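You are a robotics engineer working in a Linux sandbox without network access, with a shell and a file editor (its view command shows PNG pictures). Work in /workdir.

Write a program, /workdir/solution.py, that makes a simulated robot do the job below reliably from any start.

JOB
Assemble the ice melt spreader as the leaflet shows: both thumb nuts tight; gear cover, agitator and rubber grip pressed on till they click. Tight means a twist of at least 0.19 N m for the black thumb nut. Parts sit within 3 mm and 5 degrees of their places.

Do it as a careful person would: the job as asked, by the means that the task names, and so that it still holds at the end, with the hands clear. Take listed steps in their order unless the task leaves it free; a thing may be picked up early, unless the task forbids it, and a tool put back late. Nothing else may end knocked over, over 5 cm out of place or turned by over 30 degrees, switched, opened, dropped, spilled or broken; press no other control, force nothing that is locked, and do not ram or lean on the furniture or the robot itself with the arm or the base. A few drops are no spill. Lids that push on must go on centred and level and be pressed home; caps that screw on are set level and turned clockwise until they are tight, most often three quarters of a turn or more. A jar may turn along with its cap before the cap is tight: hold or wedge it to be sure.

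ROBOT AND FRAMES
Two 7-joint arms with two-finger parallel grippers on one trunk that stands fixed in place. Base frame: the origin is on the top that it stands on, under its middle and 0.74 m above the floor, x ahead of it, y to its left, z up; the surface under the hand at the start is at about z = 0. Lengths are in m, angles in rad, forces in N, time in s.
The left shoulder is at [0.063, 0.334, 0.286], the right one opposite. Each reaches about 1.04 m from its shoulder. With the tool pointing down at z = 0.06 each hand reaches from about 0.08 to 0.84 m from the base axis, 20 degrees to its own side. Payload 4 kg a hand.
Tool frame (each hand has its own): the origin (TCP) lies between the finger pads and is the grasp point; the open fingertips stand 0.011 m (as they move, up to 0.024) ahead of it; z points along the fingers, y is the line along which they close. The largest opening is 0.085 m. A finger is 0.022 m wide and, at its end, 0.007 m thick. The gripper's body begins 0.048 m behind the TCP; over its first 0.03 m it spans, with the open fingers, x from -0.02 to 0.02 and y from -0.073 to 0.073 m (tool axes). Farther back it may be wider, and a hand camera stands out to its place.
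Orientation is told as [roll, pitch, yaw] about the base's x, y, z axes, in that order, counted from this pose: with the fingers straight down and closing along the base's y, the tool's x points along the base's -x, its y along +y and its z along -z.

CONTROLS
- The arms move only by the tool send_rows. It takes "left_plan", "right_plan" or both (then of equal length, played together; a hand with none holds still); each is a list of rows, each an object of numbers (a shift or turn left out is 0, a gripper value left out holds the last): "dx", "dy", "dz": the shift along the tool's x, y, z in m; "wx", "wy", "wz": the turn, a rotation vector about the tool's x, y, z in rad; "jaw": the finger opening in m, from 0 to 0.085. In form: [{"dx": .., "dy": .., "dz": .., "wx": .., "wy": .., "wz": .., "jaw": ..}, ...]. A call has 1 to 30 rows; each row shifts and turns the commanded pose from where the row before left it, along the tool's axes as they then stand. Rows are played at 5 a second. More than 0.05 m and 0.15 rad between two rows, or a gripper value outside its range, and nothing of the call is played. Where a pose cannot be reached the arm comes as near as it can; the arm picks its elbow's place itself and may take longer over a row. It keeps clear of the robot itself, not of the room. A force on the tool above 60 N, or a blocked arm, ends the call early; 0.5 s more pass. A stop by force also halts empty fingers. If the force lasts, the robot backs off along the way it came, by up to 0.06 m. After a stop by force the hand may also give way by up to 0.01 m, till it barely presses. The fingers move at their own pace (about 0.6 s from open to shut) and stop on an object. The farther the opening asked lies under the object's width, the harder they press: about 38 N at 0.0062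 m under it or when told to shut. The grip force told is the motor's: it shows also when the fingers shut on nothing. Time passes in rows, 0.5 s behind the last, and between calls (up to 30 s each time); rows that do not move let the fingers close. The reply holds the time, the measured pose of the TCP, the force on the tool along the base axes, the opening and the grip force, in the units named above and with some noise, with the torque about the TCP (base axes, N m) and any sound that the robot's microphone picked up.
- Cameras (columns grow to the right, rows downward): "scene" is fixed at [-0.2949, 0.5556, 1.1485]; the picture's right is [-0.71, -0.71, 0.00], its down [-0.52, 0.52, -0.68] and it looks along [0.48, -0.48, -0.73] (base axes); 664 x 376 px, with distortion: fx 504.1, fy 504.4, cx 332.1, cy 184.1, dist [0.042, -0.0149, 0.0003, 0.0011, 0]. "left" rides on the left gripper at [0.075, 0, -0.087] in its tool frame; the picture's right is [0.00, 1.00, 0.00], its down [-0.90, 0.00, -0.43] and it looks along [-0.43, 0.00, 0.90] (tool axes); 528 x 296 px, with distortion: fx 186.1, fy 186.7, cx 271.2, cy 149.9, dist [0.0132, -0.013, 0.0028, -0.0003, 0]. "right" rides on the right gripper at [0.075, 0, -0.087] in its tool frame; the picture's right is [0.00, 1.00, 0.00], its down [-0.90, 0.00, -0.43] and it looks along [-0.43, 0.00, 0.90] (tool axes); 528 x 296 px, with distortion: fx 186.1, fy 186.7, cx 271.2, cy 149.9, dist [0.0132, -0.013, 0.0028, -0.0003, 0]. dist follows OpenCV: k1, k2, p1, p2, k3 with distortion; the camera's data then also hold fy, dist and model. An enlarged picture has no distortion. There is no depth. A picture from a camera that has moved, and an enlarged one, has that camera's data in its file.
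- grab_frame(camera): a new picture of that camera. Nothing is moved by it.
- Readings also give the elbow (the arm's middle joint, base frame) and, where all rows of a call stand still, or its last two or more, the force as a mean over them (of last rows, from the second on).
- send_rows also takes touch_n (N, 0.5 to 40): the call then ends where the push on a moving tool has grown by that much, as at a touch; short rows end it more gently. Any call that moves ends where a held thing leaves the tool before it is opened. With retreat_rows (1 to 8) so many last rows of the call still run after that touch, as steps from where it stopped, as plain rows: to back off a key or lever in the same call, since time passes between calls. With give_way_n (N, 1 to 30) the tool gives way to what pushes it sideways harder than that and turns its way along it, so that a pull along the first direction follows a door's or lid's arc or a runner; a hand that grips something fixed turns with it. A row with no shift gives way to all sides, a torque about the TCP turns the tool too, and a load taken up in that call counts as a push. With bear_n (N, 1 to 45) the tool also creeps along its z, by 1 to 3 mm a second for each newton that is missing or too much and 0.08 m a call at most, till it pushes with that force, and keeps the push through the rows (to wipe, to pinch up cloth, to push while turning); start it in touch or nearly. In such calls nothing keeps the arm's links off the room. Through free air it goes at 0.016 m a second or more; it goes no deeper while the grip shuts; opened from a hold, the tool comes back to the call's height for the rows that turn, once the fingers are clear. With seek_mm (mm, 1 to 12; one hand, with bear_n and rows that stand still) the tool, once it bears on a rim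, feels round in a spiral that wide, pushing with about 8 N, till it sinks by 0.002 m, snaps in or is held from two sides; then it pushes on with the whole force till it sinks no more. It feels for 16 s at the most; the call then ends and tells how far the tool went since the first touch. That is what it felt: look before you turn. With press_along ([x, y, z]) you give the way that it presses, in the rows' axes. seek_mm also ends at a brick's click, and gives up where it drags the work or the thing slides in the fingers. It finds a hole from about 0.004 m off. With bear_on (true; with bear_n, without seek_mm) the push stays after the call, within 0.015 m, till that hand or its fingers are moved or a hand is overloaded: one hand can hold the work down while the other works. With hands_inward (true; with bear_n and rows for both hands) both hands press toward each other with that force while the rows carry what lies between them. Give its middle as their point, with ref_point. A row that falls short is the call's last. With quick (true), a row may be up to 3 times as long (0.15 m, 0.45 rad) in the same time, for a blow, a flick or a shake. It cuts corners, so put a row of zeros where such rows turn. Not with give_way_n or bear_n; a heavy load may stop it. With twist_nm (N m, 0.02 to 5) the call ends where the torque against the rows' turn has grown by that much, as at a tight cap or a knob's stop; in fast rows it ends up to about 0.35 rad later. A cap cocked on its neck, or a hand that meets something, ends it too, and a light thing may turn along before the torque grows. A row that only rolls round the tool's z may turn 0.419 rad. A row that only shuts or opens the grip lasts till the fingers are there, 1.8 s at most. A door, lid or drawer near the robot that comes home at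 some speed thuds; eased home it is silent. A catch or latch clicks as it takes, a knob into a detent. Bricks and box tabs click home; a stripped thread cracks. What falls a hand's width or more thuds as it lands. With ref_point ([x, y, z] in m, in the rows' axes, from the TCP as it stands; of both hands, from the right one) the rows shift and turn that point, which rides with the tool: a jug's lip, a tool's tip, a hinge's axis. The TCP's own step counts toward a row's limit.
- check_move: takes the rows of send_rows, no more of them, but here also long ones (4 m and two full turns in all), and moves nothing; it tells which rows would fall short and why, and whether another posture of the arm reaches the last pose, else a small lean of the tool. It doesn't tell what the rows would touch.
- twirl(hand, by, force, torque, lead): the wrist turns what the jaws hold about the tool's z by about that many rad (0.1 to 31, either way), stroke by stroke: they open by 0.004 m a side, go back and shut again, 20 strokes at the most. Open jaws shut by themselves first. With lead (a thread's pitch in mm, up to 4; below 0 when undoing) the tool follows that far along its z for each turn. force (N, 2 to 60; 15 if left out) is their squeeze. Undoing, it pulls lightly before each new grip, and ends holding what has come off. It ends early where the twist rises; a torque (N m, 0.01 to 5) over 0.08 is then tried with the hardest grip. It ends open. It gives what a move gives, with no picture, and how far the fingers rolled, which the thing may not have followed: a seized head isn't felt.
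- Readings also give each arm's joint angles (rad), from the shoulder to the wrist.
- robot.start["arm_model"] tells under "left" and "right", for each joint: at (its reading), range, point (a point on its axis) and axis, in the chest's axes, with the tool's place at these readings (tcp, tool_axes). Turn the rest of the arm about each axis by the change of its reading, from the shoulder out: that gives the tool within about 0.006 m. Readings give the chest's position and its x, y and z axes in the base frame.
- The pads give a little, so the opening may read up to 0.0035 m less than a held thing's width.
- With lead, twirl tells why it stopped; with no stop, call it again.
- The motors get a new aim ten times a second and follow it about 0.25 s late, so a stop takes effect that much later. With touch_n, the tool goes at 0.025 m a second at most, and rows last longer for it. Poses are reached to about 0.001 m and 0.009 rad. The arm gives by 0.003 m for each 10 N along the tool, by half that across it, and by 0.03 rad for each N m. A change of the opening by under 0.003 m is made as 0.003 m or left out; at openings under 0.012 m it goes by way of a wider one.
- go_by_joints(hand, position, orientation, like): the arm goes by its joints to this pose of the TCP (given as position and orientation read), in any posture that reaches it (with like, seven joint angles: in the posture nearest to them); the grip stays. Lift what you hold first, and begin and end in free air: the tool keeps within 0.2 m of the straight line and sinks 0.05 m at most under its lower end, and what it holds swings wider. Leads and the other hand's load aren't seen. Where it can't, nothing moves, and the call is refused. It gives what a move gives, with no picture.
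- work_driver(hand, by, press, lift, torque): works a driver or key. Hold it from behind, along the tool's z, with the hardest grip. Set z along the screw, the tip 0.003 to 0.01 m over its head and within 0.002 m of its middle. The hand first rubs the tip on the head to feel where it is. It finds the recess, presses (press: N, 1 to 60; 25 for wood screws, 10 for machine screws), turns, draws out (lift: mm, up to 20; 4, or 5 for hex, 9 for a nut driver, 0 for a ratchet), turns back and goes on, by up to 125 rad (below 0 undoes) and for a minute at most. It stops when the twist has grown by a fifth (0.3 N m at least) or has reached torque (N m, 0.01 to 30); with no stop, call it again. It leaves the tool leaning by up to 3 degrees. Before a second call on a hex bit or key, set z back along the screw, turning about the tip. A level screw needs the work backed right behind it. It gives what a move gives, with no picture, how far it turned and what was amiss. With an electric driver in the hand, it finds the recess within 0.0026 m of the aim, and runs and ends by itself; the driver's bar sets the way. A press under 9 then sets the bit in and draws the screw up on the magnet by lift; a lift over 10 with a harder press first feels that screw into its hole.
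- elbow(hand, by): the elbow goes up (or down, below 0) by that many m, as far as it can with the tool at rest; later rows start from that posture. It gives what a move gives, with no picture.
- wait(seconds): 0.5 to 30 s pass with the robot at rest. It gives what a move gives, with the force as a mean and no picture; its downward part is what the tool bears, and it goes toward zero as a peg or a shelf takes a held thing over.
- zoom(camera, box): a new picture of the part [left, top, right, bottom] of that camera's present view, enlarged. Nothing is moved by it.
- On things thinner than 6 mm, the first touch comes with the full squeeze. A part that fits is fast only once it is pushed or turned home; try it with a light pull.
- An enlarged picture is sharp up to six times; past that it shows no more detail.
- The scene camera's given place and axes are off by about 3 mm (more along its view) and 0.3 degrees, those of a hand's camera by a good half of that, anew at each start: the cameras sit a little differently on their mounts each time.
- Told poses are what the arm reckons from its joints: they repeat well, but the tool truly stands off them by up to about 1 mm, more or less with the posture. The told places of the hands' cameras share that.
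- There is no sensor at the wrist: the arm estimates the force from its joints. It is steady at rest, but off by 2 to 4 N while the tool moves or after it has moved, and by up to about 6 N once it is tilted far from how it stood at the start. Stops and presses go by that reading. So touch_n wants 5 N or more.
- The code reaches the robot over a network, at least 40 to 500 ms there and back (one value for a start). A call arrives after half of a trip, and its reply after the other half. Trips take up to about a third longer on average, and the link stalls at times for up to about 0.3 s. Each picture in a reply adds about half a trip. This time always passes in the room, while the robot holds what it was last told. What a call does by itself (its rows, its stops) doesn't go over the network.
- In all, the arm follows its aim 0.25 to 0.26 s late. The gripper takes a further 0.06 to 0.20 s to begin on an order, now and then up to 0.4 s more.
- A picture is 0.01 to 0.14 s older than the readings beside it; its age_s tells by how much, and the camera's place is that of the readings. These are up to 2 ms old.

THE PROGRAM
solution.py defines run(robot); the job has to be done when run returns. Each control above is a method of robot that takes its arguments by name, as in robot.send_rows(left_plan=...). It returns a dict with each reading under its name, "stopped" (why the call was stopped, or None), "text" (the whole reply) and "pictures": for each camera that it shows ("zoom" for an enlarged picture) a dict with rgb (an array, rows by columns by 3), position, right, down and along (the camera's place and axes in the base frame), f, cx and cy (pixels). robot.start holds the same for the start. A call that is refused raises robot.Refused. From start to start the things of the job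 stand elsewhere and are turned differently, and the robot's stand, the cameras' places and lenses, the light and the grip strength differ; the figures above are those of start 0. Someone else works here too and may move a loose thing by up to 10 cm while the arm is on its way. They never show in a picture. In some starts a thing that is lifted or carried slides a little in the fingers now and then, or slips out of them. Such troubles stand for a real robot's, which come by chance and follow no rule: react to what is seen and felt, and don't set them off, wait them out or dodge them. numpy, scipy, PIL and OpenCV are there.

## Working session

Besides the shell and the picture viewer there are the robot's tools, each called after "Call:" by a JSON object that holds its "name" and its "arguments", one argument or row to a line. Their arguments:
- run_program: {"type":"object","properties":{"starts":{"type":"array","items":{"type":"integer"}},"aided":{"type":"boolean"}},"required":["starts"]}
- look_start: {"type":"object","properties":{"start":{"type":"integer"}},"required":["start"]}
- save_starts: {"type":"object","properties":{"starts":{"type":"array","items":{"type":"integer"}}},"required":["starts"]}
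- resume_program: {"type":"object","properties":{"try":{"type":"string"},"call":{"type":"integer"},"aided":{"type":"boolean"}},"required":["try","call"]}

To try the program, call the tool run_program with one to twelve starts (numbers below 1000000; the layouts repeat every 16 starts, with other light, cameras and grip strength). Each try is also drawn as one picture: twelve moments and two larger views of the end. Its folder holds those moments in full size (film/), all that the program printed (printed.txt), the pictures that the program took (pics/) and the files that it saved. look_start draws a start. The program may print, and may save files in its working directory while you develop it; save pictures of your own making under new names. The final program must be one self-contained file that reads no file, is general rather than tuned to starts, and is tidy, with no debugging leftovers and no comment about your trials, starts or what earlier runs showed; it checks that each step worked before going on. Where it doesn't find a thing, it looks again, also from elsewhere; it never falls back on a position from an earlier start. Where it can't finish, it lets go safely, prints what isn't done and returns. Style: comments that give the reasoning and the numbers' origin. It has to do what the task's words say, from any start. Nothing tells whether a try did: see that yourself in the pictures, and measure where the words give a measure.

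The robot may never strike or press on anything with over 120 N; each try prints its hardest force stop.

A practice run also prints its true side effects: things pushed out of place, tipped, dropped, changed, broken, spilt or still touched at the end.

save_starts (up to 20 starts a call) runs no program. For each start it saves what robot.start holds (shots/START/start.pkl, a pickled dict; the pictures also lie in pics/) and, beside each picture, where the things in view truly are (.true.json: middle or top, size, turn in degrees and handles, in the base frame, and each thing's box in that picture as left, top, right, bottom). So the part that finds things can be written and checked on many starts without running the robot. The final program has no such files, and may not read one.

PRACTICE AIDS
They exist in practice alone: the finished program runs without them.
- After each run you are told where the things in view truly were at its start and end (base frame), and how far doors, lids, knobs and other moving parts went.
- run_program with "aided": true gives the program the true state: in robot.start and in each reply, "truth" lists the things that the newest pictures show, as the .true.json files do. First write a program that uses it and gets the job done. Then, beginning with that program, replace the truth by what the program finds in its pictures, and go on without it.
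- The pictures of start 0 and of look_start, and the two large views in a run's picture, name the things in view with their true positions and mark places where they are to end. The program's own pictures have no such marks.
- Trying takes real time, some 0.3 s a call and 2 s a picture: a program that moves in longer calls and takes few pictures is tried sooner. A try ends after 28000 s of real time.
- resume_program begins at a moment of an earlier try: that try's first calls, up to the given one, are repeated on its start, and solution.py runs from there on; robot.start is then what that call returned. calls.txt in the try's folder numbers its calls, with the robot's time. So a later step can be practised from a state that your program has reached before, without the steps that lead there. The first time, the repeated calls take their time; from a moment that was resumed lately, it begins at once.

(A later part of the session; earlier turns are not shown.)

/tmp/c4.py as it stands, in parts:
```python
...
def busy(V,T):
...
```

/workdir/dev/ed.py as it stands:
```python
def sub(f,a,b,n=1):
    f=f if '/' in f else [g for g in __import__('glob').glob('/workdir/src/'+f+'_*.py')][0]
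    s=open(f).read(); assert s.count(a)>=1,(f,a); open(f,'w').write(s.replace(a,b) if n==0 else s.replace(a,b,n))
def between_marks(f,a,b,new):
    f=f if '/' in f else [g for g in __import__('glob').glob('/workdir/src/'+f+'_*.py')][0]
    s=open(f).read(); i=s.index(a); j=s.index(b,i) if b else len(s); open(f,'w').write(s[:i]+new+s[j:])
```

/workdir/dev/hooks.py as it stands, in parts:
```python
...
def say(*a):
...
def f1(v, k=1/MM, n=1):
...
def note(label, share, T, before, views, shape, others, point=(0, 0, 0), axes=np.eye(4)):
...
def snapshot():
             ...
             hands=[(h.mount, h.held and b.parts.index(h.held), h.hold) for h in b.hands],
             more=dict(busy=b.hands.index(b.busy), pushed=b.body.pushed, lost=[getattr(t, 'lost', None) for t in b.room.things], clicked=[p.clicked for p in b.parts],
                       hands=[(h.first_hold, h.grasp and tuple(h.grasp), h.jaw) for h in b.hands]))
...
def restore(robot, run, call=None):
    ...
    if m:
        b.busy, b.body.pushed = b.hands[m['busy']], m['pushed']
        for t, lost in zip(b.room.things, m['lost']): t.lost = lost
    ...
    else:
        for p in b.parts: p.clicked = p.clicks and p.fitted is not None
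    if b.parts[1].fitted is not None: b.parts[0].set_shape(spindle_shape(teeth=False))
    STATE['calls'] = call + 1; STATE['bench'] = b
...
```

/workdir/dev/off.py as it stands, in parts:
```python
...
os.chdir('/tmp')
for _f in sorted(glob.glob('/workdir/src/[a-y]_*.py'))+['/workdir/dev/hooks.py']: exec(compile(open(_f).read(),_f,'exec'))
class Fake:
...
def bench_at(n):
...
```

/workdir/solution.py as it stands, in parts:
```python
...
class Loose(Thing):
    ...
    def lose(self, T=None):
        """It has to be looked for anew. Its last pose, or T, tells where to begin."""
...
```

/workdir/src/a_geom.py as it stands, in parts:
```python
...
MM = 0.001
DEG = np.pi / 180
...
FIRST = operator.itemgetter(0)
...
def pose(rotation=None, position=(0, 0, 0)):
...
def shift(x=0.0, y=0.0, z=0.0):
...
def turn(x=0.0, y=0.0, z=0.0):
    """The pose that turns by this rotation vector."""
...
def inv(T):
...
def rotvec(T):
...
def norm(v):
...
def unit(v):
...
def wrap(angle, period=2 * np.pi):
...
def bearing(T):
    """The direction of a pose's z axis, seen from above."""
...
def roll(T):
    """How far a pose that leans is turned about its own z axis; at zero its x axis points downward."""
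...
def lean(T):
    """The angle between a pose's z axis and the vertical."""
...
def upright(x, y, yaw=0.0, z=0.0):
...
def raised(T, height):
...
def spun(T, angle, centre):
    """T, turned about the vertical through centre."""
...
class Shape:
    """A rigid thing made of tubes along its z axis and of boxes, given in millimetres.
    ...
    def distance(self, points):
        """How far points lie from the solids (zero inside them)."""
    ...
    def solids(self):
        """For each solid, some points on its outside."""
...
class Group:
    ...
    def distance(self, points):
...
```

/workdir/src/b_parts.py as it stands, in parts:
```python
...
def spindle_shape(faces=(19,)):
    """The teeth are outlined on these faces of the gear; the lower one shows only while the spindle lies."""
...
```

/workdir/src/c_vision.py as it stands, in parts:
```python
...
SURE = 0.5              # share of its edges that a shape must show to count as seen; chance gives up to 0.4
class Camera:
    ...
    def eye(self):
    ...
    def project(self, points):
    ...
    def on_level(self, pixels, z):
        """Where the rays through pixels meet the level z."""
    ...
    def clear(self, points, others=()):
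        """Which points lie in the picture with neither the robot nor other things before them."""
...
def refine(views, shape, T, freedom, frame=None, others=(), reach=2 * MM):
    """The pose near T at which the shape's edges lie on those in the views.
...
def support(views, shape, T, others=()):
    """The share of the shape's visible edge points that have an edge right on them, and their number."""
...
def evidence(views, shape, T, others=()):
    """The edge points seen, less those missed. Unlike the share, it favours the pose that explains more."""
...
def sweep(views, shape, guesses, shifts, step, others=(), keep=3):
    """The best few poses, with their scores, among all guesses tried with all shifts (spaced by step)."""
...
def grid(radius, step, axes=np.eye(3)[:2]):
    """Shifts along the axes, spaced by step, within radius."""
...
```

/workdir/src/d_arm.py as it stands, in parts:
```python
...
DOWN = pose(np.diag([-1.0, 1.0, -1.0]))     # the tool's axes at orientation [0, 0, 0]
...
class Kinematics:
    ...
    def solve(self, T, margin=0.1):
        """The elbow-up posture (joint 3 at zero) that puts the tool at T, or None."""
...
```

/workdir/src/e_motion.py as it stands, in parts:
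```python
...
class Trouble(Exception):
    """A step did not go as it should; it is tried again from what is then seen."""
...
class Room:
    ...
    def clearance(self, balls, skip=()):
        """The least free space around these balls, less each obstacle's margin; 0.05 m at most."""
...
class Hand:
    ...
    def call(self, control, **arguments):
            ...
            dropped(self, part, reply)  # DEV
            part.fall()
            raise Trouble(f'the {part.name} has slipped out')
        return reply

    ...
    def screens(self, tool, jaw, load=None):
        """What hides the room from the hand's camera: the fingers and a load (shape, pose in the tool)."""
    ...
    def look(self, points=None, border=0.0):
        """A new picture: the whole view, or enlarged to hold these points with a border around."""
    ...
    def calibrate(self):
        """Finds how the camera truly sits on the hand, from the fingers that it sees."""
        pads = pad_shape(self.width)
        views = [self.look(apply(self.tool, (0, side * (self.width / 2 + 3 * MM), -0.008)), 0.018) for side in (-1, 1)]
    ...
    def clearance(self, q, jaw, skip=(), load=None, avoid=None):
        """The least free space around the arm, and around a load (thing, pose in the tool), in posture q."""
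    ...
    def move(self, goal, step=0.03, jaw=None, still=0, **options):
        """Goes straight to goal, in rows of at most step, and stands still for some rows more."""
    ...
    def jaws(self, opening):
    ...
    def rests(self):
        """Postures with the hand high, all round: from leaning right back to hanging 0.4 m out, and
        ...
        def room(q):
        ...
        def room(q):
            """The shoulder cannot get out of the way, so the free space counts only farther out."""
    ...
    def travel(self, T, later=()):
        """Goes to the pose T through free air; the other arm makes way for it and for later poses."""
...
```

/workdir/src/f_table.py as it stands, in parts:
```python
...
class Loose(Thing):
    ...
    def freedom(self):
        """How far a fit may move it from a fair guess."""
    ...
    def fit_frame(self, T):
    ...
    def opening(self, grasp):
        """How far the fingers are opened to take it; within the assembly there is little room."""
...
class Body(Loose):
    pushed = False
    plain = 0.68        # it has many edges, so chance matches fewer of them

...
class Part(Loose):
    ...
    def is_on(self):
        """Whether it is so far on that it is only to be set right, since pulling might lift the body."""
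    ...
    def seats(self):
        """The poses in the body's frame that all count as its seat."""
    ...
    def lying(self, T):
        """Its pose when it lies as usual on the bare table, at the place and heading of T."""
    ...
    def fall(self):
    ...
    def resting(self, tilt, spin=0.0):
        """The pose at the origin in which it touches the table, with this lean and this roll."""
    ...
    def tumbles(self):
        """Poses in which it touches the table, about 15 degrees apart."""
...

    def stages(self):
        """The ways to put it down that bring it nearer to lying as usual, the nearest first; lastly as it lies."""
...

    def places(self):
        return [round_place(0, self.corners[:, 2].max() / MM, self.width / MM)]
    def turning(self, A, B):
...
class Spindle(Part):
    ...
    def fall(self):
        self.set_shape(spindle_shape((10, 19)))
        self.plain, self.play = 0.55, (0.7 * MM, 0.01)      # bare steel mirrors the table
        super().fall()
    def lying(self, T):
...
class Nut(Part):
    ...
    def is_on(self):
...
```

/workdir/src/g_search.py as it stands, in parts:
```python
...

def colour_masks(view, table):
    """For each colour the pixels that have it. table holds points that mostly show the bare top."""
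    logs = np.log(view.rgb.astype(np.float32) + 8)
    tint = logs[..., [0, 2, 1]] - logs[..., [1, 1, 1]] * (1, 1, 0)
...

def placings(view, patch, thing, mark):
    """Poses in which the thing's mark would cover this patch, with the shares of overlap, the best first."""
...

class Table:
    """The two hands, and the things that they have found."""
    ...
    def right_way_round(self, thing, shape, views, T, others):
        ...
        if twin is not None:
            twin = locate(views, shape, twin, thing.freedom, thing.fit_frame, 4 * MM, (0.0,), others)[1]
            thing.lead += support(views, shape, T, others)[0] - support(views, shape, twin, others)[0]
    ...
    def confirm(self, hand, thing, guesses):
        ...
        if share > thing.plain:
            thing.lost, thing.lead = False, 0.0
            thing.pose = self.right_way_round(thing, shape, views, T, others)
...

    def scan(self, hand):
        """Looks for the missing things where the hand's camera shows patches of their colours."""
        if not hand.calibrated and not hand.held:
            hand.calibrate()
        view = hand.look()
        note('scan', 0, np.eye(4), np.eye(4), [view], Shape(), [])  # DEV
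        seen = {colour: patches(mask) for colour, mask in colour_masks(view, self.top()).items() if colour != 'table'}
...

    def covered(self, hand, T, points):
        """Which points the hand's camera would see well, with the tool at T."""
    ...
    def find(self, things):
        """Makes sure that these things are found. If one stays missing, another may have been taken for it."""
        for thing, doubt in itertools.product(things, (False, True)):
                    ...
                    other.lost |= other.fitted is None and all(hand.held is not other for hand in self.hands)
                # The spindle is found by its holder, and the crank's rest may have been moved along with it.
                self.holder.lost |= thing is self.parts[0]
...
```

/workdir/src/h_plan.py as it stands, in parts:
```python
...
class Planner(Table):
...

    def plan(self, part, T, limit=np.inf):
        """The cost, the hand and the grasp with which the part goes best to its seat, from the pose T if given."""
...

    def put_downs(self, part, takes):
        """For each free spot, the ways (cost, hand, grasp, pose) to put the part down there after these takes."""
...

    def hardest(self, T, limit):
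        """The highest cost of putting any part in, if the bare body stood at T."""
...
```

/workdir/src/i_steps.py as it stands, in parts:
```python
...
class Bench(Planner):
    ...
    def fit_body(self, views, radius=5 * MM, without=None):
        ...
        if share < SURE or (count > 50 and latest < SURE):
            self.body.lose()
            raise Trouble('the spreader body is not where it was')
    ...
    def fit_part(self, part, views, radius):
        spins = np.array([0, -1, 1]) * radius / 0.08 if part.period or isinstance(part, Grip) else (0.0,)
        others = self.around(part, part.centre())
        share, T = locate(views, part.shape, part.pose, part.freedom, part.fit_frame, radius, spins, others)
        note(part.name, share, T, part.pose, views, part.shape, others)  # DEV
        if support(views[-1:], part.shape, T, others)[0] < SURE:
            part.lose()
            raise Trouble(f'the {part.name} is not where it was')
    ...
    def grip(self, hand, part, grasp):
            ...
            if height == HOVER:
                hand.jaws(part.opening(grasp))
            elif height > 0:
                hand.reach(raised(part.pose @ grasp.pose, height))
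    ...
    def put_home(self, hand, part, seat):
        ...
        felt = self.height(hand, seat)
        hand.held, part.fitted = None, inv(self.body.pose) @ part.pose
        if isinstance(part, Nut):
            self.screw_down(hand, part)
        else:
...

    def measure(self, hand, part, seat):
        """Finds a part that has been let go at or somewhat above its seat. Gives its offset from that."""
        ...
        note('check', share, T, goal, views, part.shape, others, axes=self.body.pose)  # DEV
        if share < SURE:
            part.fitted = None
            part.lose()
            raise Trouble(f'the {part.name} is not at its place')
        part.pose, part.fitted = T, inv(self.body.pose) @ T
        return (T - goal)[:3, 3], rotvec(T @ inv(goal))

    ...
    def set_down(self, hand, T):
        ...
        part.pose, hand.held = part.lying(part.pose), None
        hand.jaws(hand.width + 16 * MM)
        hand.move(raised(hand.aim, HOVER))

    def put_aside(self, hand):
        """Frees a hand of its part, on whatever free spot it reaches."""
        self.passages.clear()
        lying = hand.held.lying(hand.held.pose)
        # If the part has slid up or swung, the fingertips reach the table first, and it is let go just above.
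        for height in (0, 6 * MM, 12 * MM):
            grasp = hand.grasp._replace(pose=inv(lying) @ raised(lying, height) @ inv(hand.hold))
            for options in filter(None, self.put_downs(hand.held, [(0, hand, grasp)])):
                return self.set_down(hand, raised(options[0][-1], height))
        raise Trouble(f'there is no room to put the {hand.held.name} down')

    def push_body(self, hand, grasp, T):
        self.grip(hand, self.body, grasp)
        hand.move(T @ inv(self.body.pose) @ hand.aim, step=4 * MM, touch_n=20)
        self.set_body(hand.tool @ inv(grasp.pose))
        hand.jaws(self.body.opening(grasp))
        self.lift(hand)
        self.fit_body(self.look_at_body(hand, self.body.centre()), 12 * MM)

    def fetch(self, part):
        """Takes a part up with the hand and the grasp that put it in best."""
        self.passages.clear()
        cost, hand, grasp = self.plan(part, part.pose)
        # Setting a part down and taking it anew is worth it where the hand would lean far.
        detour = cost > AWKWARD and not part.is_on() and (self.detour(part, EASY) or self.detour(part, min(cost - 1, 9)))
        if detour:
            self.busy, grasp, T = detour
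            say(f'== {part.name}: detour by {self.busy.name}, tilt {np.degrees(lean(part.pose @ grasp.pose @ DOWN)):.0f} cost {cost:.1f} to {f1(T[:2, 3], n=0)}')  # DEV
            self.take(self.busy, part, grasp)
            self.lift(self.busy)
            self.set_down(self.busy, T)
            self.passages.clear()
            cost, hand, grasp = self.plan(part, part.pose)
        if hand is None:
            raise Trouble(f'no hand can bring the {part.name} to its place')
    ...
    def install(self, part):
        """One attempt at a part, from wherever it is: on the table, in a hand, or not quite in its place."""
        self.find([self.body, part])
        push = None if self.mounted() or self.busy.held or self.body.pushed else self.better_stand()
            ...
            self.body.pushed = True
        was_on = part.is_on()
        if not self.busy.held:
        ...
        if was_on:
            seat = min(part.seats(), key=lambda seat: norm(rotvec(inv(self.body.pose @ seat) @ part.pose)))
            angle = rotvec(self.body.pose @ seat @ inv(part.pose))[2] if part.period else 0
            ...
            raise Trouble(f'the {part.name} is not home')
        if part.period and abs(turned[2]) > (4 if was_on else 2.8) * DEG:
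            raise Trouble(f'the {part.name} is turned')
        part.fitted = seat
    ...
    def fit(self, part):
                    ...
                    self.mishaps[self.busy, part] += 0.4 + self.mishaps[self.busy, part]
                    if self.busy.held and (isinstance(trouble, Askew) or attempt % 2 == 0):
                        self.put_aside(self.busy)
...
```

```bash
cd /workdir; grep -c " pads " runs/063_start*/log.txt | tr '\n' ' '; grep -h " pads " runs/063_start*/log.txt | awk '{print $3}' | tr '\n' ' '; cat > /tmp/e2.py <<'EOF'
exec(open('/workdir/dev/ed.py').read())
sub('f',"self.plain, self.play = 0.55, (0.7 * MM, 0.01)","self.plain, self.play = 0.62, (0.7 * MM, 0.01)")
between_marks('g','def placings','class Table','''def placings(view, patch, thing, rests):
    """Poses in which the thing's mark would cover this patch, with the shares of overlap, the best first."""
    found, area, mark = [], cv2.contourArea(patch), thing.mark()
    for rest in rests:
        for angle in thing.spins(rest):
            T = turn(z=angle) @ rest
            middle = apply(T, mark).mean(0)
            spot = view.on_level(centroid(patch), middle[2])[0]
            T = shift(*spot - middle) @ T
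            outline = hull(view.project(apply(T, mark)))
            if not (thing.fallen or 0.25 < area / cv2.contourArea(outline) < 4):
                break
            T = shift(*spot - view.on_level(centroid(outline), middle[2])[0]) @ T
            outline = outline + np.float32(centroid(patch) - centroid(outline))
            common = cv2.intersectConvexConvex(outline, patch)[0]
            found.append((common / (area + cv2.contourArea(outline) - common), T))
    return sorted(found, key=FIRST, reverse=True)


''')
sub('g','thing.freedom,','thing.freedom(),',0)
sub('g',"thing.lost, thing.lead = False, 0.0","thing.lost, thing.fallen, thing.lead = False, False, 0.0")
between_marks('g','    def scan(self','    def covered','''    def on_table(self, view, spot):
        """Whether a spot in the view is on the table, near enough to be judged, and not on the leaflet."""
        return (cv2.pointPolygonTest(hull(self.top()[:, :2]), spot[:2], True) > -0.1 and norm(spot - view.eye) < 0.7
                and view.clear(spot[None], [(self.leaflet.shape, self.leaflet.pose)])[0])

    def scan(self, hand):
        """Looks for the missing things where the hand's camera shows patches of their colours."""
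        hand.calibrate()
        view = hand.look()
        note('scan', 0, np.eye(4), np.eye(4), [view], Shape(), [])  # DEV
        seen = {colour: patches(mask) for colour, mask in colour_masks(view, self.top()).items() if colour != 'table'}
        if self.body.lost and self.mounted():
            # The parts on it hide its colour, so it is looked for by its edges, around where it stood.
            spins = [spun(self.body.pose, angle, self.body.centre()) for angle in np.arange(60) * 6 * DEG]
            self.confirm(hand, self.body, [T for _, T in sweep([view], self.assembly(), spins, grid(0.12, 6 * MM), 6 * MM)])
        for thing in [thing for thing in self.missing() if not thing.fallen]:
            taken = [hull(view.project(apply(other.pose, other.outline))) for other in self.known()
                     if (other is not self.rest or thing.colour != 'red') and view.clear(other.centre()[None])[0]]
            free = [patch for patch in seen[thing.colour]
                    if all(cv2.pointPolygonTest(outline, centroid(patch), False) < 0 for outline in taken)]
            options = []
            for found in filter(None, (placings(view, patch, thing, thing.rests()) for patch in free)):
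                # A small mark tells nothing of the heading, so all poses that do fairly well are kept.
                least = max(0.4, (found[0][0] - 0.12) * (thing.mark() is thing.outline))
                if found[0][0] > least and self.on_table(view, apply(found[0][1], thing.mark()).mean(0)):
                    options.append((found[0][0], [T for overlap, T in found if overlap > least]))
            for _, guesses in sorted(options, key=FIRST, reverse=True)[:3]:
                if thing.lost:
                    self.confirm(hand, thing, guesses)
        # The spindle's steel mirrors the table, so it is looked for in its holder.
        if self.parts[0].lost and not self.holder.lost and view.clear(self.holder.centre()[None])[0]:
            self.confirm(hand, self.parts[0], [self.holder.pose @ upright(0, 0, angle * DEG, 5 * MM) for angle in range(0, 30, 5)])
        for part in [thing for thing in self.missing() if thing.fallen][:1]:
            self.scan_for_fallen(hand, view, part)

    # -- parts that may lie any way up

    def unexplained(self, view, part):
        """The patches of a part's colour that no known thing accounts for; all things have some grey."""
        mask = colour_masks(view, self.top())[part.colour]
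        alike = [(other.shape, other.pose) for other in self.known()
                 if part.colour in ('plain', 'mesh') or getattr(other, 'colour', part.colour) == part.colour]
        for solid in (apply(T, solid) for shape, T in alike + view.screens[:1] for solid in shape.solids()):
            if apply(inv(view.pose), solid)[:, 2].min() > 5 * MM:
                outline = np.int32(hull(view.project(solid)))
                cv2.fillConvexPoly(mask, outline, 0)
                cv2.polylines(mask, [outline], True, 0, 1 + int(5 * MM * view.f / view.eye[2]))
        return patches(mask)

    def tumbled(self, view, part, point):
        """The poses that fit the part best to the patch at this point, each with its evidence."""
        spot = view.project(point)
        patch = max(self.unexplained(view, part), key=lambda patch: cv2.pointPolygonTest(patch, spot, True), default=None)
        if patch is None:
            return []
        # It lies on the table, or on what stands in the same line of sight.
        others, ray = self.around(part, point), np.linspace(view.eye, view.on_level(centroid(patch), 0)[0], 200)
        level = max([0.0] + [z for shape, T in others for z in ray[shape.distance(apply(inv(T), ray)) == 0, 2]])
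        found = placings(view, patch, part, [raised(rest, z) for rest in part.tumbles() for z in {0.0, level}])
        # The less of it shows its colour, the farther off may a guess be.
        whole = part.mark() is part.outline
        shifts = grid(8 * MM + whole * part.radius * (1 - found[0][0]), 2.5 * MM)
        fits = []
        for _, T in sweep([view], part.shape, [T for _, T in found[:600 if whole else None]], shifts, 2.5 * MM, others, 30):
            spins = [spun(T, angle * DEG, part.centre(T)) for angle in range(-8, 9, 2)]
            T = sweep([view], part.shape, spins, grid(4 * MM, 1.5 * MM), 1.5 * MM, others)[0][1]
            fits.append(refine([view], part.shape, T, ANY_WAY, part.fit_frame(T), others, 6 * MM))
        return sorted([(evidence([view], part.shape, T, others), T) for T in fits], key=FIRST, reverse=True)[:6]

    def look_again(self, part, eye):
        """A close picture of the part from another side than eye."""
        points, centre, options = apply(part.pose, part.outline), part.centre(), []
        for hand, yaw, height in itertools.product(self.hands, np.arange(8) * np.pi / 4, (0.08, 0.14, 0.2)):
            T = upright(*centre[:2], yaw, points[:, 2].max() + height) @ DOWN
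            q, camera = hand.arm.solve(T, 0.2), hand.camera(T, hand.width)
            if q is not None and hand.clearance(q, hand.width, avoid=hand.other.shoulder) > 0.02:
                hidden = 1 - camera.clear(points, self.around(part, centre)).mean()
                alike = max(0.7 - norm(unit(eye - centre) - unit(camera.eye - centre)), 0)
                options.append((height + hidden + alike + 0.03 * norm(q - hand.q), hand, T))
        for _, hand, T in sorted(options, key=FIRST)[:3]:
            with contextlib.suppress(Trouble):
                hand.travel(T)
                hand.calibrate()
                return hand.look(points, 25 * MM)
        return None

    def scan_for_fallen(self, hand, view, part):
        """Tries the patches near where the part fell. One picture tells its height only to 7 mm, and chance
        has many poses to choose from, so the best fit has to hold in a second picture as well."""
        spots, found = [], []
        for patch in self.unexplained(view, part):
            rim = view.on_level(patch[:, 0], 0.015)
            size = cdist(rim, rim).max()
            if 12 * MM < size < 3.5 * part.radius and self.on_table(view, rim.mean(0)):
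                spots.append((norm(rim.mean(0) - part.centre()), rim, max(2 * part.radius - size, 0) + 15 * MM))
        for _, rim, border in sorted(spots, key=FIRST)[:4]:
            close = hand.look(rim, border)
            fits = self.tumbled(close, part, rim.mean(0))
            for score, T in fits[:1]:
                share = support([close], part.shape, T, self.around(part, part.centre(T)))[0]
                note('tumbled ' + part.name, share, T, T, [close], part.shape, self.around(part, part.centre(T)))  # DEV
                found += [(share, close, fits)] * bool(share > SURE)
        for _, first, fits in sorted(found, key=FIRST, reverse=True)[:2]:
            before, part.pose = part.pose, fits[0][1]
            second = self.look_again(part, first.eye)
            if second and self.settle_on(part, [first, second], [fits, self.tumbled(second, part, apply(part.pose, part.mark()).mean(0))]):
                return
            part.pose = before

    def settle_on(self, part, views, fits):
        """Takes the part as found if one of the poses that fit either view alone can be made to fit both."""
        others, guesses = self.around(part, part.centre()), []
        for view, own in zip(views, fits):
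            ray = np.arange(-30, 31, 2)[:, None] * MM * unit(part.centre() - view.eye)
            guesses += sweep(views, part.shape, [T for _, T in own], ray, 2 * MM, others, 6)
        T = max((refine(views, part.shape, T, ANY_WAY, part.fit_frame(T), others, 4 * MM) for _, T in guesses),
                key=lambda T: evidence(views, part.shape, T, others))
        # The camera's place errs by up to a millimetre from posture to posture.
        shares = [support([view], part.shape, refine([view], part.shape, T, (MM, MM, MM, 0, 0, 0), None, others), others)[0] for view in views]
        note('fallen ' + part.name, min(shares), T, part.pose, views, part.shape, others)  # DEV
        say(f'  shares {f1(shares, 1, 2)} lean {lean(T) / DEG:.0f} roll {roll(T) / DEG:.0f} low {apply(T, part.corners)[:, 2].min() / MM:.1f} at {f1(part.centre(T), n=0)}')  # DEV
        if min(shares) < part.plain - 0.12:
            return False
        T = T if part.period else T @ turn(z=-roll(T))
        usual = shift(*(part.centre(T) - part.centre(part.lying(T))) * (1, 1, 0)) @ part.lying(T)
        part.fallen = norm(usual[2, :3] - T[2, :3]) > 8 * DEG or norm(part.centre(usual) - part.centre(T)) > 3 * MM
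        part.pose = T if part.fallen else refine(views, part.shape, usual, part.freedom(), part.fit_frame(usual), others)
        part.lost, part.lead = False, 0.0
        return True

    # -- searching

''')
sub('g','''

def colour_masks''','''
ANY_WAY = (4 * MM,) * 3 + (0.12,) * 3       # the freedom of a fit to a part that has fallen


def colour_masks''')
sub('g','''        """Makes sure that these things are found. If one stays missing, another may have been taken for it."""''',
'''        """Makes sure that these things are found. If one stays missing, it may have been knocked over, or
        another may have been taken for it."""''')
sub('g','''                # The spindle is found by its holder''','''                if doubt and thing in self.parts and thing.pose is not None:
                    thing.fall()
                # The spindle is found by its holder''')
sub('e','''        """Finds how the camera truly sits on the hand, from the fingers that it sees."""
''','''        """Finds how the camera truly sits on the hand, from the empty fingers that it sees."""
        if self.calibrated or self.held:
            return
''')

between_marks('h','    def put_downs','    def hardest','''    def takes(self, part, T, grasps):
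        """The few best ways (cost, hand, grasp) to take the part from the pose T."""
        takes = [(grasp.cost + self.mishaps[hand, part] + self.take_cost(hand, part, T, grasp), hand, grasp)
                 for grasp in grasps for hand in self.hands]
        return sorted([take for take in takes if take[0] < np.inf], key=FIRST)[:6]

    def put_downs(self, part, takes, rest):
        """For each free spot, the ways (cost, hand, grasp, pose) to put the part down there after these
        takes, so that it lies as it does at the pose rest."""
        for spot in self.free_spots(part)[:25] if takes else []:
            options = []
            for angle in np.arange(12) * 30 * DEG:
                T = shift(*spot) @ turn(z=angle) @ shift(*-part.centre(rest) * (1, 1, 0)) @ rest
                options.append((*min(((c + self.take_cost(h, part, T, g), h, g) for c, h, g in takes), key=FIRST), T))
            yield sorted([option for option in options if option[0] < np.inf], key=FIRST)

    def detour(self, part, limit):
        """A hand, a grasp and a place to put the part down, from where it goes in at a cost below limit."""
        for options in self.put_downs(part, self.takes(part, part.pose, part.grasps()), part.lying(part.pose)):
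            for _, hand, grasp, T in options[:12 if part.period or not part.stands else 1]:
                if self.plan(part, T, limit)[1]:
                    return hand, grasp, T
        return None

    def righting(self, part):
        """A hand, a grasp and a place to put a fallen part down, so that it lies as usual or nearer to that.
        Where it doesn't yet, a hand has to have room for the next turn."""
        self.passages.clear()
        stages = part.stages(part.pose)
        for rest in stages:
            takes = self.takes(part, part.pose, part.turning(part.pose, rest))
            onward = [grasp for stage in part.stages(rest)[:-1] for grasp in part.turning(rest, stage)] if takes else []
            for _, hand, grasp, T in itertools.chain(*itertools.islice(self.put_downs(part, takes, rest), 8)):
                if rest is stages[0] or self.takes(part, T, onward):
                    return hand, grasp, T
        raise Trouble(f'no hand can right the {part.name}')

''')
between_marks('f','    def stages','    def places','''    def stages(self, T):
        """The ways to put it down that are nearer to lying as usual than T is, the nearest first; lastly as at T."""
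        usual, spins = self.lying(T), np.arange(4) * np.pi / 2 if self.period else [roll(T)]
        sides = [self.resting(tilt * DEG, spin) for tilt in self.sides if tilt * DEG < lean(T) - 0.3 for spin in spins]
        return [usual, *sides, self.resting(lean(T), roll(T))]

''')
sub('i',"self.body.lose()","self.body.lost = True")
sub('i',"if part.period or isinstance(part, Grip) else (0.0,)","if part.period or lean(part.pose) > 0.1 else (0.0,)")
sub('i',"part.freedom, part.fit_frame","part.freedom(), part.fit_frame")
sub('i','''            part.fitted = None
            part.lose()
''','''            part.fall()
''')
sub('i',"part.lose()","part.lost = True",0)
sub('i',"spindle_shape(teeth=False)","spindle_shape(faces=())")
sub('/workdir/dev/hooks.py',"spindle_shape(teeth=False)","spindle_shape(faces=())")
sub('i','''    def measure(self, hand, part, seat):''','''    def measure(self, hand, part, seat, sure=SURE):''')
sub('i','''        if share < SURE:
            part.fall()
''','''        if share < sure:
            part.fall()
''')
sub('i','''        part.pose, part.fitted = T, inv(self.body.pose) @ T
        return''','''        part.pose, part.fitted, part.lost, part.fallen = T, inv(self.body.pose) @ T, False, False
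        return''')
sub('i','''                hand.jaws(part.opening(grasp))
            elif''','''                hand.calibrate()
                hand.jaws(part.opening(grasp))
            elif''')
between_marks('i','        hand.jaws(hand.width + 16 * MM)','    def push_body','''        hand.jaws(hand.width + 16 * MM)
        hand.move(raised(hand.aim, HOVER))
        # On its side it may roll or tip, and a part that has been righted may yet be upside down.
        if part.fallen or norm(part.pose[2, :3] - T[2, :3]) > 8 * DEG:
            part.fall()
            self.rise(hand)

    def carry(self, part, hand, grasp, T):
        say(f'== {part.name}: carried by {hand.name}, tilts {lean(part.pose @ grasp.pose @ DOWN) / DEG:.0f} {lean(T @ grasp.pose @ DOWN) / DEG:.0f} w {grasp.width / MM:.0f} cost {grasp.cost:.1f} to {f1(T[:2, 3], n=0)} lean {lean(part.pose) / DEG:.0f} -> {lean(T) / DEG:.0f}')  # DEV
        self.busy = hand
        self.take(hand, part, grasp._replace(fits=False))
        self.lift(hand)
        self.set_down(hand, T)

    def put_aside(self, hand):
        """Frees a hand of its part, on whatever free spot it reaches."""
        part, takes = hand.held, [(0, hand, hand.grasp._replace(pose=inv(hand.hold)))]
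        self.passages.clear()
        # If the part has slid up or swung, the fingertips reach the table first, and it is let go just above.
        for rest, height in itertools.product(part.stages(part.pose), (0, 6 * MM, 12 * MM)):
            for options in filter(None, self.put_downs(part, takes, raised(rest, height))):
                return self.set_down(hand, options[0][-1])
        raise Trouble(f'there is no room to put the {part.name} down')

''')
between_marks('i','    def fetch','        if hand is None:','''    def fetch(self, part):
        """Takes a part up with the hand and the grasp that put it in best."""
        for _ in range(4):
            if part.fallen:
                self.carry(part, *self.righting(part))
                self.find([part])
        self.passages.clear()
        cost, hand, grasp = (0, None, None) if part.fallen else self.plan(part, part.pose)
        # Setting a part down and taking it anew is worth it where the hand would lean far.
        detour = cost > AWKWARD and not part.is_on() and (self.detour(part, EASY) or self.detour(part, min(cost - 1, 9)))
        if detour:
            self.carry(part, *detour)
            self.passages.clear()
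            cost, hand, grasp = self.plan(part, part.pose)
''')
between_marks('i','        self.find([self.body, part])','        was_on = part.is_on()','''        self.find([self.body])
        # A part that slips right over its seat falls onto it.
        if part.lost and part.fallen and norm((inv(self.body.pose) @ part.pose - part.seat)[:2, 3]) < 10 * MM:
            with contextlib.suppress(Trouble):
                part.pose = self.body.pose @ self.nearest_seat(part)
                self.measure(self.busy, part, self.nearest_seat(part), part.plain)
        self.find([part, self.body])
        push = None if self.body.placed else self.better_stand()
        if push:
            self.busy = push[0]
            self.push_body(*push)
        self.body.placed = True
''')
sub('i',"seat = min(part.seats(), key=lambda seat: norm(rotvec(inv(self.body.pose @ seat) @ part.pose)))","seat = self.nearest_seat(part)")
sub('h','''    def plan(self''','''    def nearest_seat(self, part):
        return min(part.seats(), key=lambda seat: norm(rotvec(inv(self.body.pose @ seat) @ part.pose)))

    def plan(self''')
sub('f',"    pushed = False\n","    placed = False      # whether it has been pushed to a better stand, or needs none\n")
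sub('/workdir/dev/hooks.py',"pushed=b.body.pushed","pushed=b.body.placed")
sub('/workdir/dev/hooks.py',"b.busy, b.body.pushed = b.hands[m['busy']], m['pushed']","b.busy, b.body.placed = b.hands[m['busy']], True")
sub('i','''        if part.period and abs(turned[2]) > (4 if was_on else 2.8) * DEG:
''','''        # Five degrees are allowed. From 2.8 on it is worth one try to do better, if the hand has room.
        self.passages.clear()
        angle = abs(turned[2]) if part.period else 0
        if angle > 4 * DEG or angle > 2.8 * DEG and not was_on and self.plan(part, part.pose)[1]:
''')
sub('i',"(isinstance(trouble, Askew) or attempt % 2 == 0)","(isinstance(trouble, Askew) or attempt % 2 == 0 or not self.busy.grasp.fits)")
EOF
python3 /tmp/e2.py; cat > dev/t8.py <<'EOF'
# offline: can typical fallen poses be righted?
exec(open('/workdir/dev/off.py').read())
CASES=[(0,95.2,10),(1,97,88),(1,97,-88),(2,167,0),(2,180,0),(2,90,0),(2,90,90),(2,90,180),(2,165,90),(5,90,0),(5,180,0),(7,180,0),(7,130,40),(8,180,0),(8,90,68),(8,90,90),(8,100,60),(9,0,0),(9,180,0),(10,61.2,0),(10,180,0),(3,12,30),(4,10,50),(11,14,0)]
rng=np.random.default_rng(int(sys.argv[1]))
for i,pol,rl in CASES if len(sys.argv)<3 else [c for c in CASES if str(c[0]) in sys.argv[2:]]:
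    b=bench_at(int(rng.integers(16))); p=b.parts[i]
    for q in b.parts[:i]: q.fitted=q.seat; q.pose=b.body.pose@q.seat
    if p.pose is None: continue
    c=p.centre(); R=p.resting(pol*DEG,rl*DEG); p.fall()
    p.pose=upright(*c[:2],rng.uniform(0,6.3))@shift(*-p.centre(R)*(1,1,0))@R; p.lost=False
    out=[]; t=time.time()
    if i==0:
        p.fallen=False; cost,h,g=b.plan(p,p.pose); out.append('direct cost %.1f'%cost+(' tilt %.0f z %.0f'%(lean(p.pose@g.pose@DOWN)/DEG,g.pose[2,3]/MM) if g else ''))
    for k in range(4 if i else 0):
        try: h,g,T=b.righting(p)
        except Trouble as e: out.append('FAIL'); break
        out.append('%s w%.0f c%.1f %.0f/%.0f ->%.0f'%(h.name[0],g.width/MM,g.cost,lean(p.pose@g.pose@DOWN)/DEG,lean(T@g.pose@DOWN)/DEG,lean(T)/DEG))
        p.pose=T
        if norm(p.lying(T)[2,:3]-T[2,:3])<0.1 or i==7 and lean(T)<1: break
        if i==10: p.pose=upright(*T[:2,3],bearing(T))@p.resting(61.2*DEG)
    print(p.name,pol,rl,'|',' | '.join(out),'%.0fs'%(time.time()-t),flush=True)
EOF
python3 dev/t8.py 1
```

```text
runs/063_start312/log.txt:2 runs/063_start313/log.txt:2 runs/063_start314/log.txt:2 runs/063_start315/log.txt:2 runs/063_start316/log.txt:2 runs/063_start317/log.txt:2 runs/063_start318/log.txt:2 runs/063_start319/log.txt:2 runs/063_start320/log.txt:2 runs/063_start321/log.txt:2 runs/063_start322/log.txt:2 runs/063_start323/log.txt:2 s1.00 s1.00 s1.00 s1.00 s1.00 s1.00 s1.00 s1.00 s1.00 s1.00 s0.99 s0.99 s1.00 s1.00 s1.00 s1.00 s1.00 s1.00 s1.00 s1.00 s0.99 s1.00 s1.00 s0.99 gear spindle 95.2 10 | direct cost inf 0s
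gear crank 97 88 | r w14 c1.8 18/18 ->97 | r w6 c4.0 31/60 ->69 3s
gear crank 97 -88 | r w14 c1.0 24/24 ->97 | r w6 c3.6 43/49 ->69 4s
gear cover 167 0 | r w68 c2.2 64/40 ->90 | r w68 c0.0 0/0 ->90 | l w68 c1.6 45/45 ->0 12s
gear cover 180 0 | r w68 c1.6 45/45 ->90 | r w68 c1.6 45/45 ->0 6s
gear cover 90 0 | l w68 c1.6 45/45 ->0 4s
gear cover 90 90 | l w22 c4.4 37/56 ->0 3s
gear cover 90 180 | r w68 c1.9 33/57 ->0 4s
gear cover 165 90 | l w68 c2.9 48/44 ->90 | l w68 c1.9 33/57 ->0 4s
black thumb nut 90 0 | r w25 c3.0 45/45 ->0 2s
black thumb nut 180 0 | l w25 c3.0 45/45 ->90 | l w25 c3.4 57/33 ->0 3s
flow disc 180 0 | r w50 c0.8 25/25 ->130 | l w50 c2.1 16/64 ->50 6s
flow disc 130 40 | FAIL 5s
agitator 180 0 | r w17 c5.5 32/59 ->90 | l w17 c0.0 0/0 ->90 | l w17 c0.0 0/0 ->90 | l w17 c0.0 0/0 ->90 21s
agitator 90 68 | r w17 c2.6 14/14 ->90 | r w17 c5.0 57/33 ->0 5s
agitator 90 90 | l w44 c0.1 0/0 ->90 | r w17 c3.8 45/45 ->0 7s
agitator 100 60 | FAIL 4s
rubber grip 0 0 | l w28 c1.6 45/45 ->90 2s
rubber grip 180 0 | r w28 c1.6 45/45 ->90 2s
hopper 61.2 0 | r w3 c1.8 19/43 ->0 5s
hopper 180 0 | l w64 c3.3 32/59 ->90 | l w3 c1.4 31/31 ->0 12s
spinner disc 12 30 | l w20 c0.5 6/6 ->0 5s
hopper deck 10 50 | r w57 c0.4 5/5 ->0 5s
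lump sieve 14 0 | r w16 c0.3 7/7 ->0 4s
```

```bash
cd /workdir; cat > /tmp/g.py <<'EOF'
exec(open('/workdir/dev/off.py').read())
b=bench_at(3)
def show(p,A,B):
    G=p.turning(A,B)
    print(p.name,'%.0f/%.0f -> %.0f/%.0f'%(lean(A)/DEG,roll(A)/DEG,lean(B)/DEG,roll(B)/DEG),len(G),[ 'w%.0f c%.1f %.0f/%.0f'%(g.width/MM,g.cost,lean(A@g.pose@DOWN)/DEG,lean(B@g.pose@DOWN)/DEG) for g in sorted(G,key=lambda g:g.cost)[::2][:6]])
p=b.parts[0]; p.fall(); A=p.resting(95.2*DEG,0.17); print(A[2,3]); show(p,A,np.eye(4)); show(p,A,A)
p=b.parts[7]
for t in (130,50): show(p,p.resting(130*DEG,40*DEG),p.resting(t*DEG,40*DEG))
show(p,p.resting(130*DEG,40*DEG),p.resting(130*DEG,0*DEG))
p=b.parts[8]
for a,r in ((90,0),(90,90),(90,68),(100,60),(110,0),(115,50)):
    for B in (np.eye(4),p.resting(90*DEG,90*DEG),p.resting(90*DEG,r*DEG)): show(p,p.resting(a*DEG,r*DEG),B)
from scipy.spatial import ConvexHull
for i in (0,1,2,3,5,7,8,10,11):
    p=b.parts[i]; P=p.corners; H=ConvexHull(P)
    g=grid(p.radius,1.0*MM if p.radius<0.04 else 2*MM,np.eye(3))+p.middle; com=g[p.shape.distance(g)==0].mean(0)
    out={}
    for s,e in zip(H.simplices,H.equations):
        n=e[:3]; foot=com-(com@n+e[3])*n; w=np.linalg.lstsq(np.r_[P[s].T,np.ones((1,3))],np.r_[foot,1],rcond=None)[0]
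        if w.min()>-0.02: out[(round(np.degrees(np.arccos(-n[2]))),round(np.degrees(wrap(np.arctan2(-n[1],n[0]),p.period))) if p.period else 0)]=round(-(com@n+e[3])/MM,1)
    print(p.name,f1(com),sorted(out.items())[:24])
EOF
python3 /tmp/g.py
```

```text
0.014209151689418163
gear spindle 95/10 -> 0/180 22 ['w8 c2.5 48/47', 'w8 c2.9 36/59', 'w8 c3.3 60/35', 'w8 c4.2 36/59', 'w8 c4.3 60/35', 'w8 c4.3 37/59']
gear spindle 95/10 -> 95/10 48 ['w8 c0.8 5/5', 'w8 c0.9 5/5', 'w8 c1.0 5/5', 'w8 c1.2 13/13', 'w8 c1.2 13/13', 'w8 c1.3 13/13']
flow disc 130/40 -> 130/40 40 ['w50 c0.5 4/4', 'w50 c0.8 13/13', 'w50 c0.8 13/13', 'w50 c0.9 8/8', 'w50 c1.1 14/14', 'w50 c1.1 14/14']
flow disc 130/40 -> 50/40 20 ['w50 c1.7 40/40', 'w50 c2.1 28/52', 'w50 c2.1 52/28', 'w50 c2.2 41/41', 'w50 c2.5 17/64', 'w50 c2.5 64/17']
flow disc 130/40 -> 130/0 16 ['w50 c2.5 19/11', 'w50 c2.7 22/17', 'w50 c2.8 23/16', 'w50 c3.1 8/23', 'w50 c3.1 29/27', 'w50 c3.1 31/26']
agitator 90/0 -> 0/180 18 ['w17 c1.7 45/45', 'w17 c2.0 57/33', 'w17 c2.1 33/57', 'w17 c3.1 48/44', 'w17 c3.1 48/44', 'w17 c3.3 37/56']
agitator 90/0 -> 90/90 0 []
agitator 90/0 -> 90/0 30 ['w17 c0.0 0/0', 'w17 c0.4 12/12', 'w17 c0.4 12/12', 'w17 c0.8 24/24', 'w17 c0.8 24/24', 'w17 c1.8 15/15']
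agitator 90/90 -> 0/180 4 ['w17 c3.7 57/33', 'w17 c3.8 45/45']
agitator 90/90 -> 90/90 18 ['w44 c0.1 0/0', 'w44 c0.7 12/12', 'w44 c0.7 12/12', 'w44 c1.2 24/24', 'w44 c1.2 24/24', 'w17 c1.4 0/0']
agitator 90/90 -> 90/90 18 ['w44 c0.1 0/0', 'w44 c0.7 12/12', 'w44 c0.7 12/12', 'w44 c1.2 24/24', 'w44 c1.2 24/24', 'w17 c1.4 0/0']
agitator 90/68 -> 0/180 2 ['w17 c5.0 57/33']
agitator 90/68 -> 90/90 0 []
agitator 90/68 -> 90/68 8 ['w17 c2.3 7/7', 'w17 c2.4 8/8', 'w17 c2.6 14/14', 'w17 c3.3 14/14']
agitator 100/60 -> 0/180 0 []
agitator 100/60 -> 90/90 0 []
agitator 100/60 -> 90/60 6 ['w17 c1.6 5/5', 'w17 c2.0 17/7', 'w17 c2.6 7/17']
agitator 110/0 -> 0/180 6 ['w17 c2.0 55/55', 'w17 c4.4 58/54', 'w17 c4.4 58/54']
agitator 110/0 -> 90/90 0 []
agitator 110/0 -> 90/0 30 ['w17 c0.3 10/10', 'w17 c0.7 2/22', 'w17 c0.7 22/2', 'w17 c1.1 14/34', 'w17 c1.1 34/14', 'w17 c1.9 17/18']
agitator 115/50 -> 0/180 0 []
agitator 115/50 -> 90/90 0 []
agitator 115/50 -> 90/50 0 []
gear spindle 0.0 -0.0 37.4 [((0, 0), np.float64(37.4)), ((94, -15), np.float64(9.7)), ((94, 15), np.float64(9.7)), ((180, 0), np.float64(79.6))]
gear crank 10.3 0.0 35.8 [((0, -180), np.float64(35.8)), ((70, -15), np.float64(20.1)), ((70, -1), np.float64(20.2)), ((70, 1), np.float64(20.2)), ((70, 15), np.float64(20.1)), ((91, -75), np.float64(15.1)), ((91, 75), np.float64(15.1)), ((101, -165), np.float64(22.1)), ((101, 165), np.float64(22.1)), ((102, -99), np.float64(13.9)), ((102, 99), np.float64(13.9)), ((103, -180), np.float64(22.0))]
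gear cover 6.7 -0.0 19.1 [((0, 0), np.float64(19.1)), ((90, -180), np.float64(35.7)), ((90, -90), np.float64(34.0)), ((90, 0), np.float64(36.7)), ((90, 90), np.float64(34.0)), ((163, 0), np.float64(17.4)), ((166, -15), np.float64(17.4)), ((166, 15), np.float64(17.4)), ((180, 0), np.float64(16.9))]
spinner disc -0.0 0.0 4.6 [((0, 0), np.float64(4.6)), ((92, -15), np.float64(42.4)), ((92, 15), np.float64(42.4)), ((94, 0), np.float64(43.8)), ((152, -45), np.float64(19.9)), ((180, 0), np.float64(17.4))]
black thumb nut -0.0 0.0 7.5 [((0, 0), np.float64(7.5)), ((90, 0), np.float64(12.0)), ((180, 0), np.float64(7.5))]
flow disc -0.0 0.0 4.4 [((0, 0), np.float64(4.4)), ((135, -75), np.float64(16.0)), ((135, -45), np.float64(16.0)), ((135, -15), np.float64(16.0)), ((135, 15), np.float64(16.0)), ((135, 45), np.float64(16.0)), ((135, 75), np.float64(16.0)), ((180, 0), np.float64(14.6))]
agitator -0.0 0.0 8.4 [((0, 0), np.float64(8.4)), ((90, -75), np.float64(8.1)), ((90, 75), np.float64(8.1)), ((141, -15), np.float64(12.6)), ((141, 15), np.float64(12.6)), ((142, 0), np.float64(12.8)), ((180, 0), np.float64(9.6))]
hopper -0.0 0.0 46.5 [((0, 0), np.float64(46.5)), ((62, 0), np.float64(49.1)), ((180, 0), np.float64(33.5))]
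lump sieve -0.0 0.0 6.1 [((0, 0), np.float64(6.1)), ((156, -15), np.float64(19.5)), ((156, 15), np.float64(19.5)), ((180, 0), np.float64(17.9))]
```

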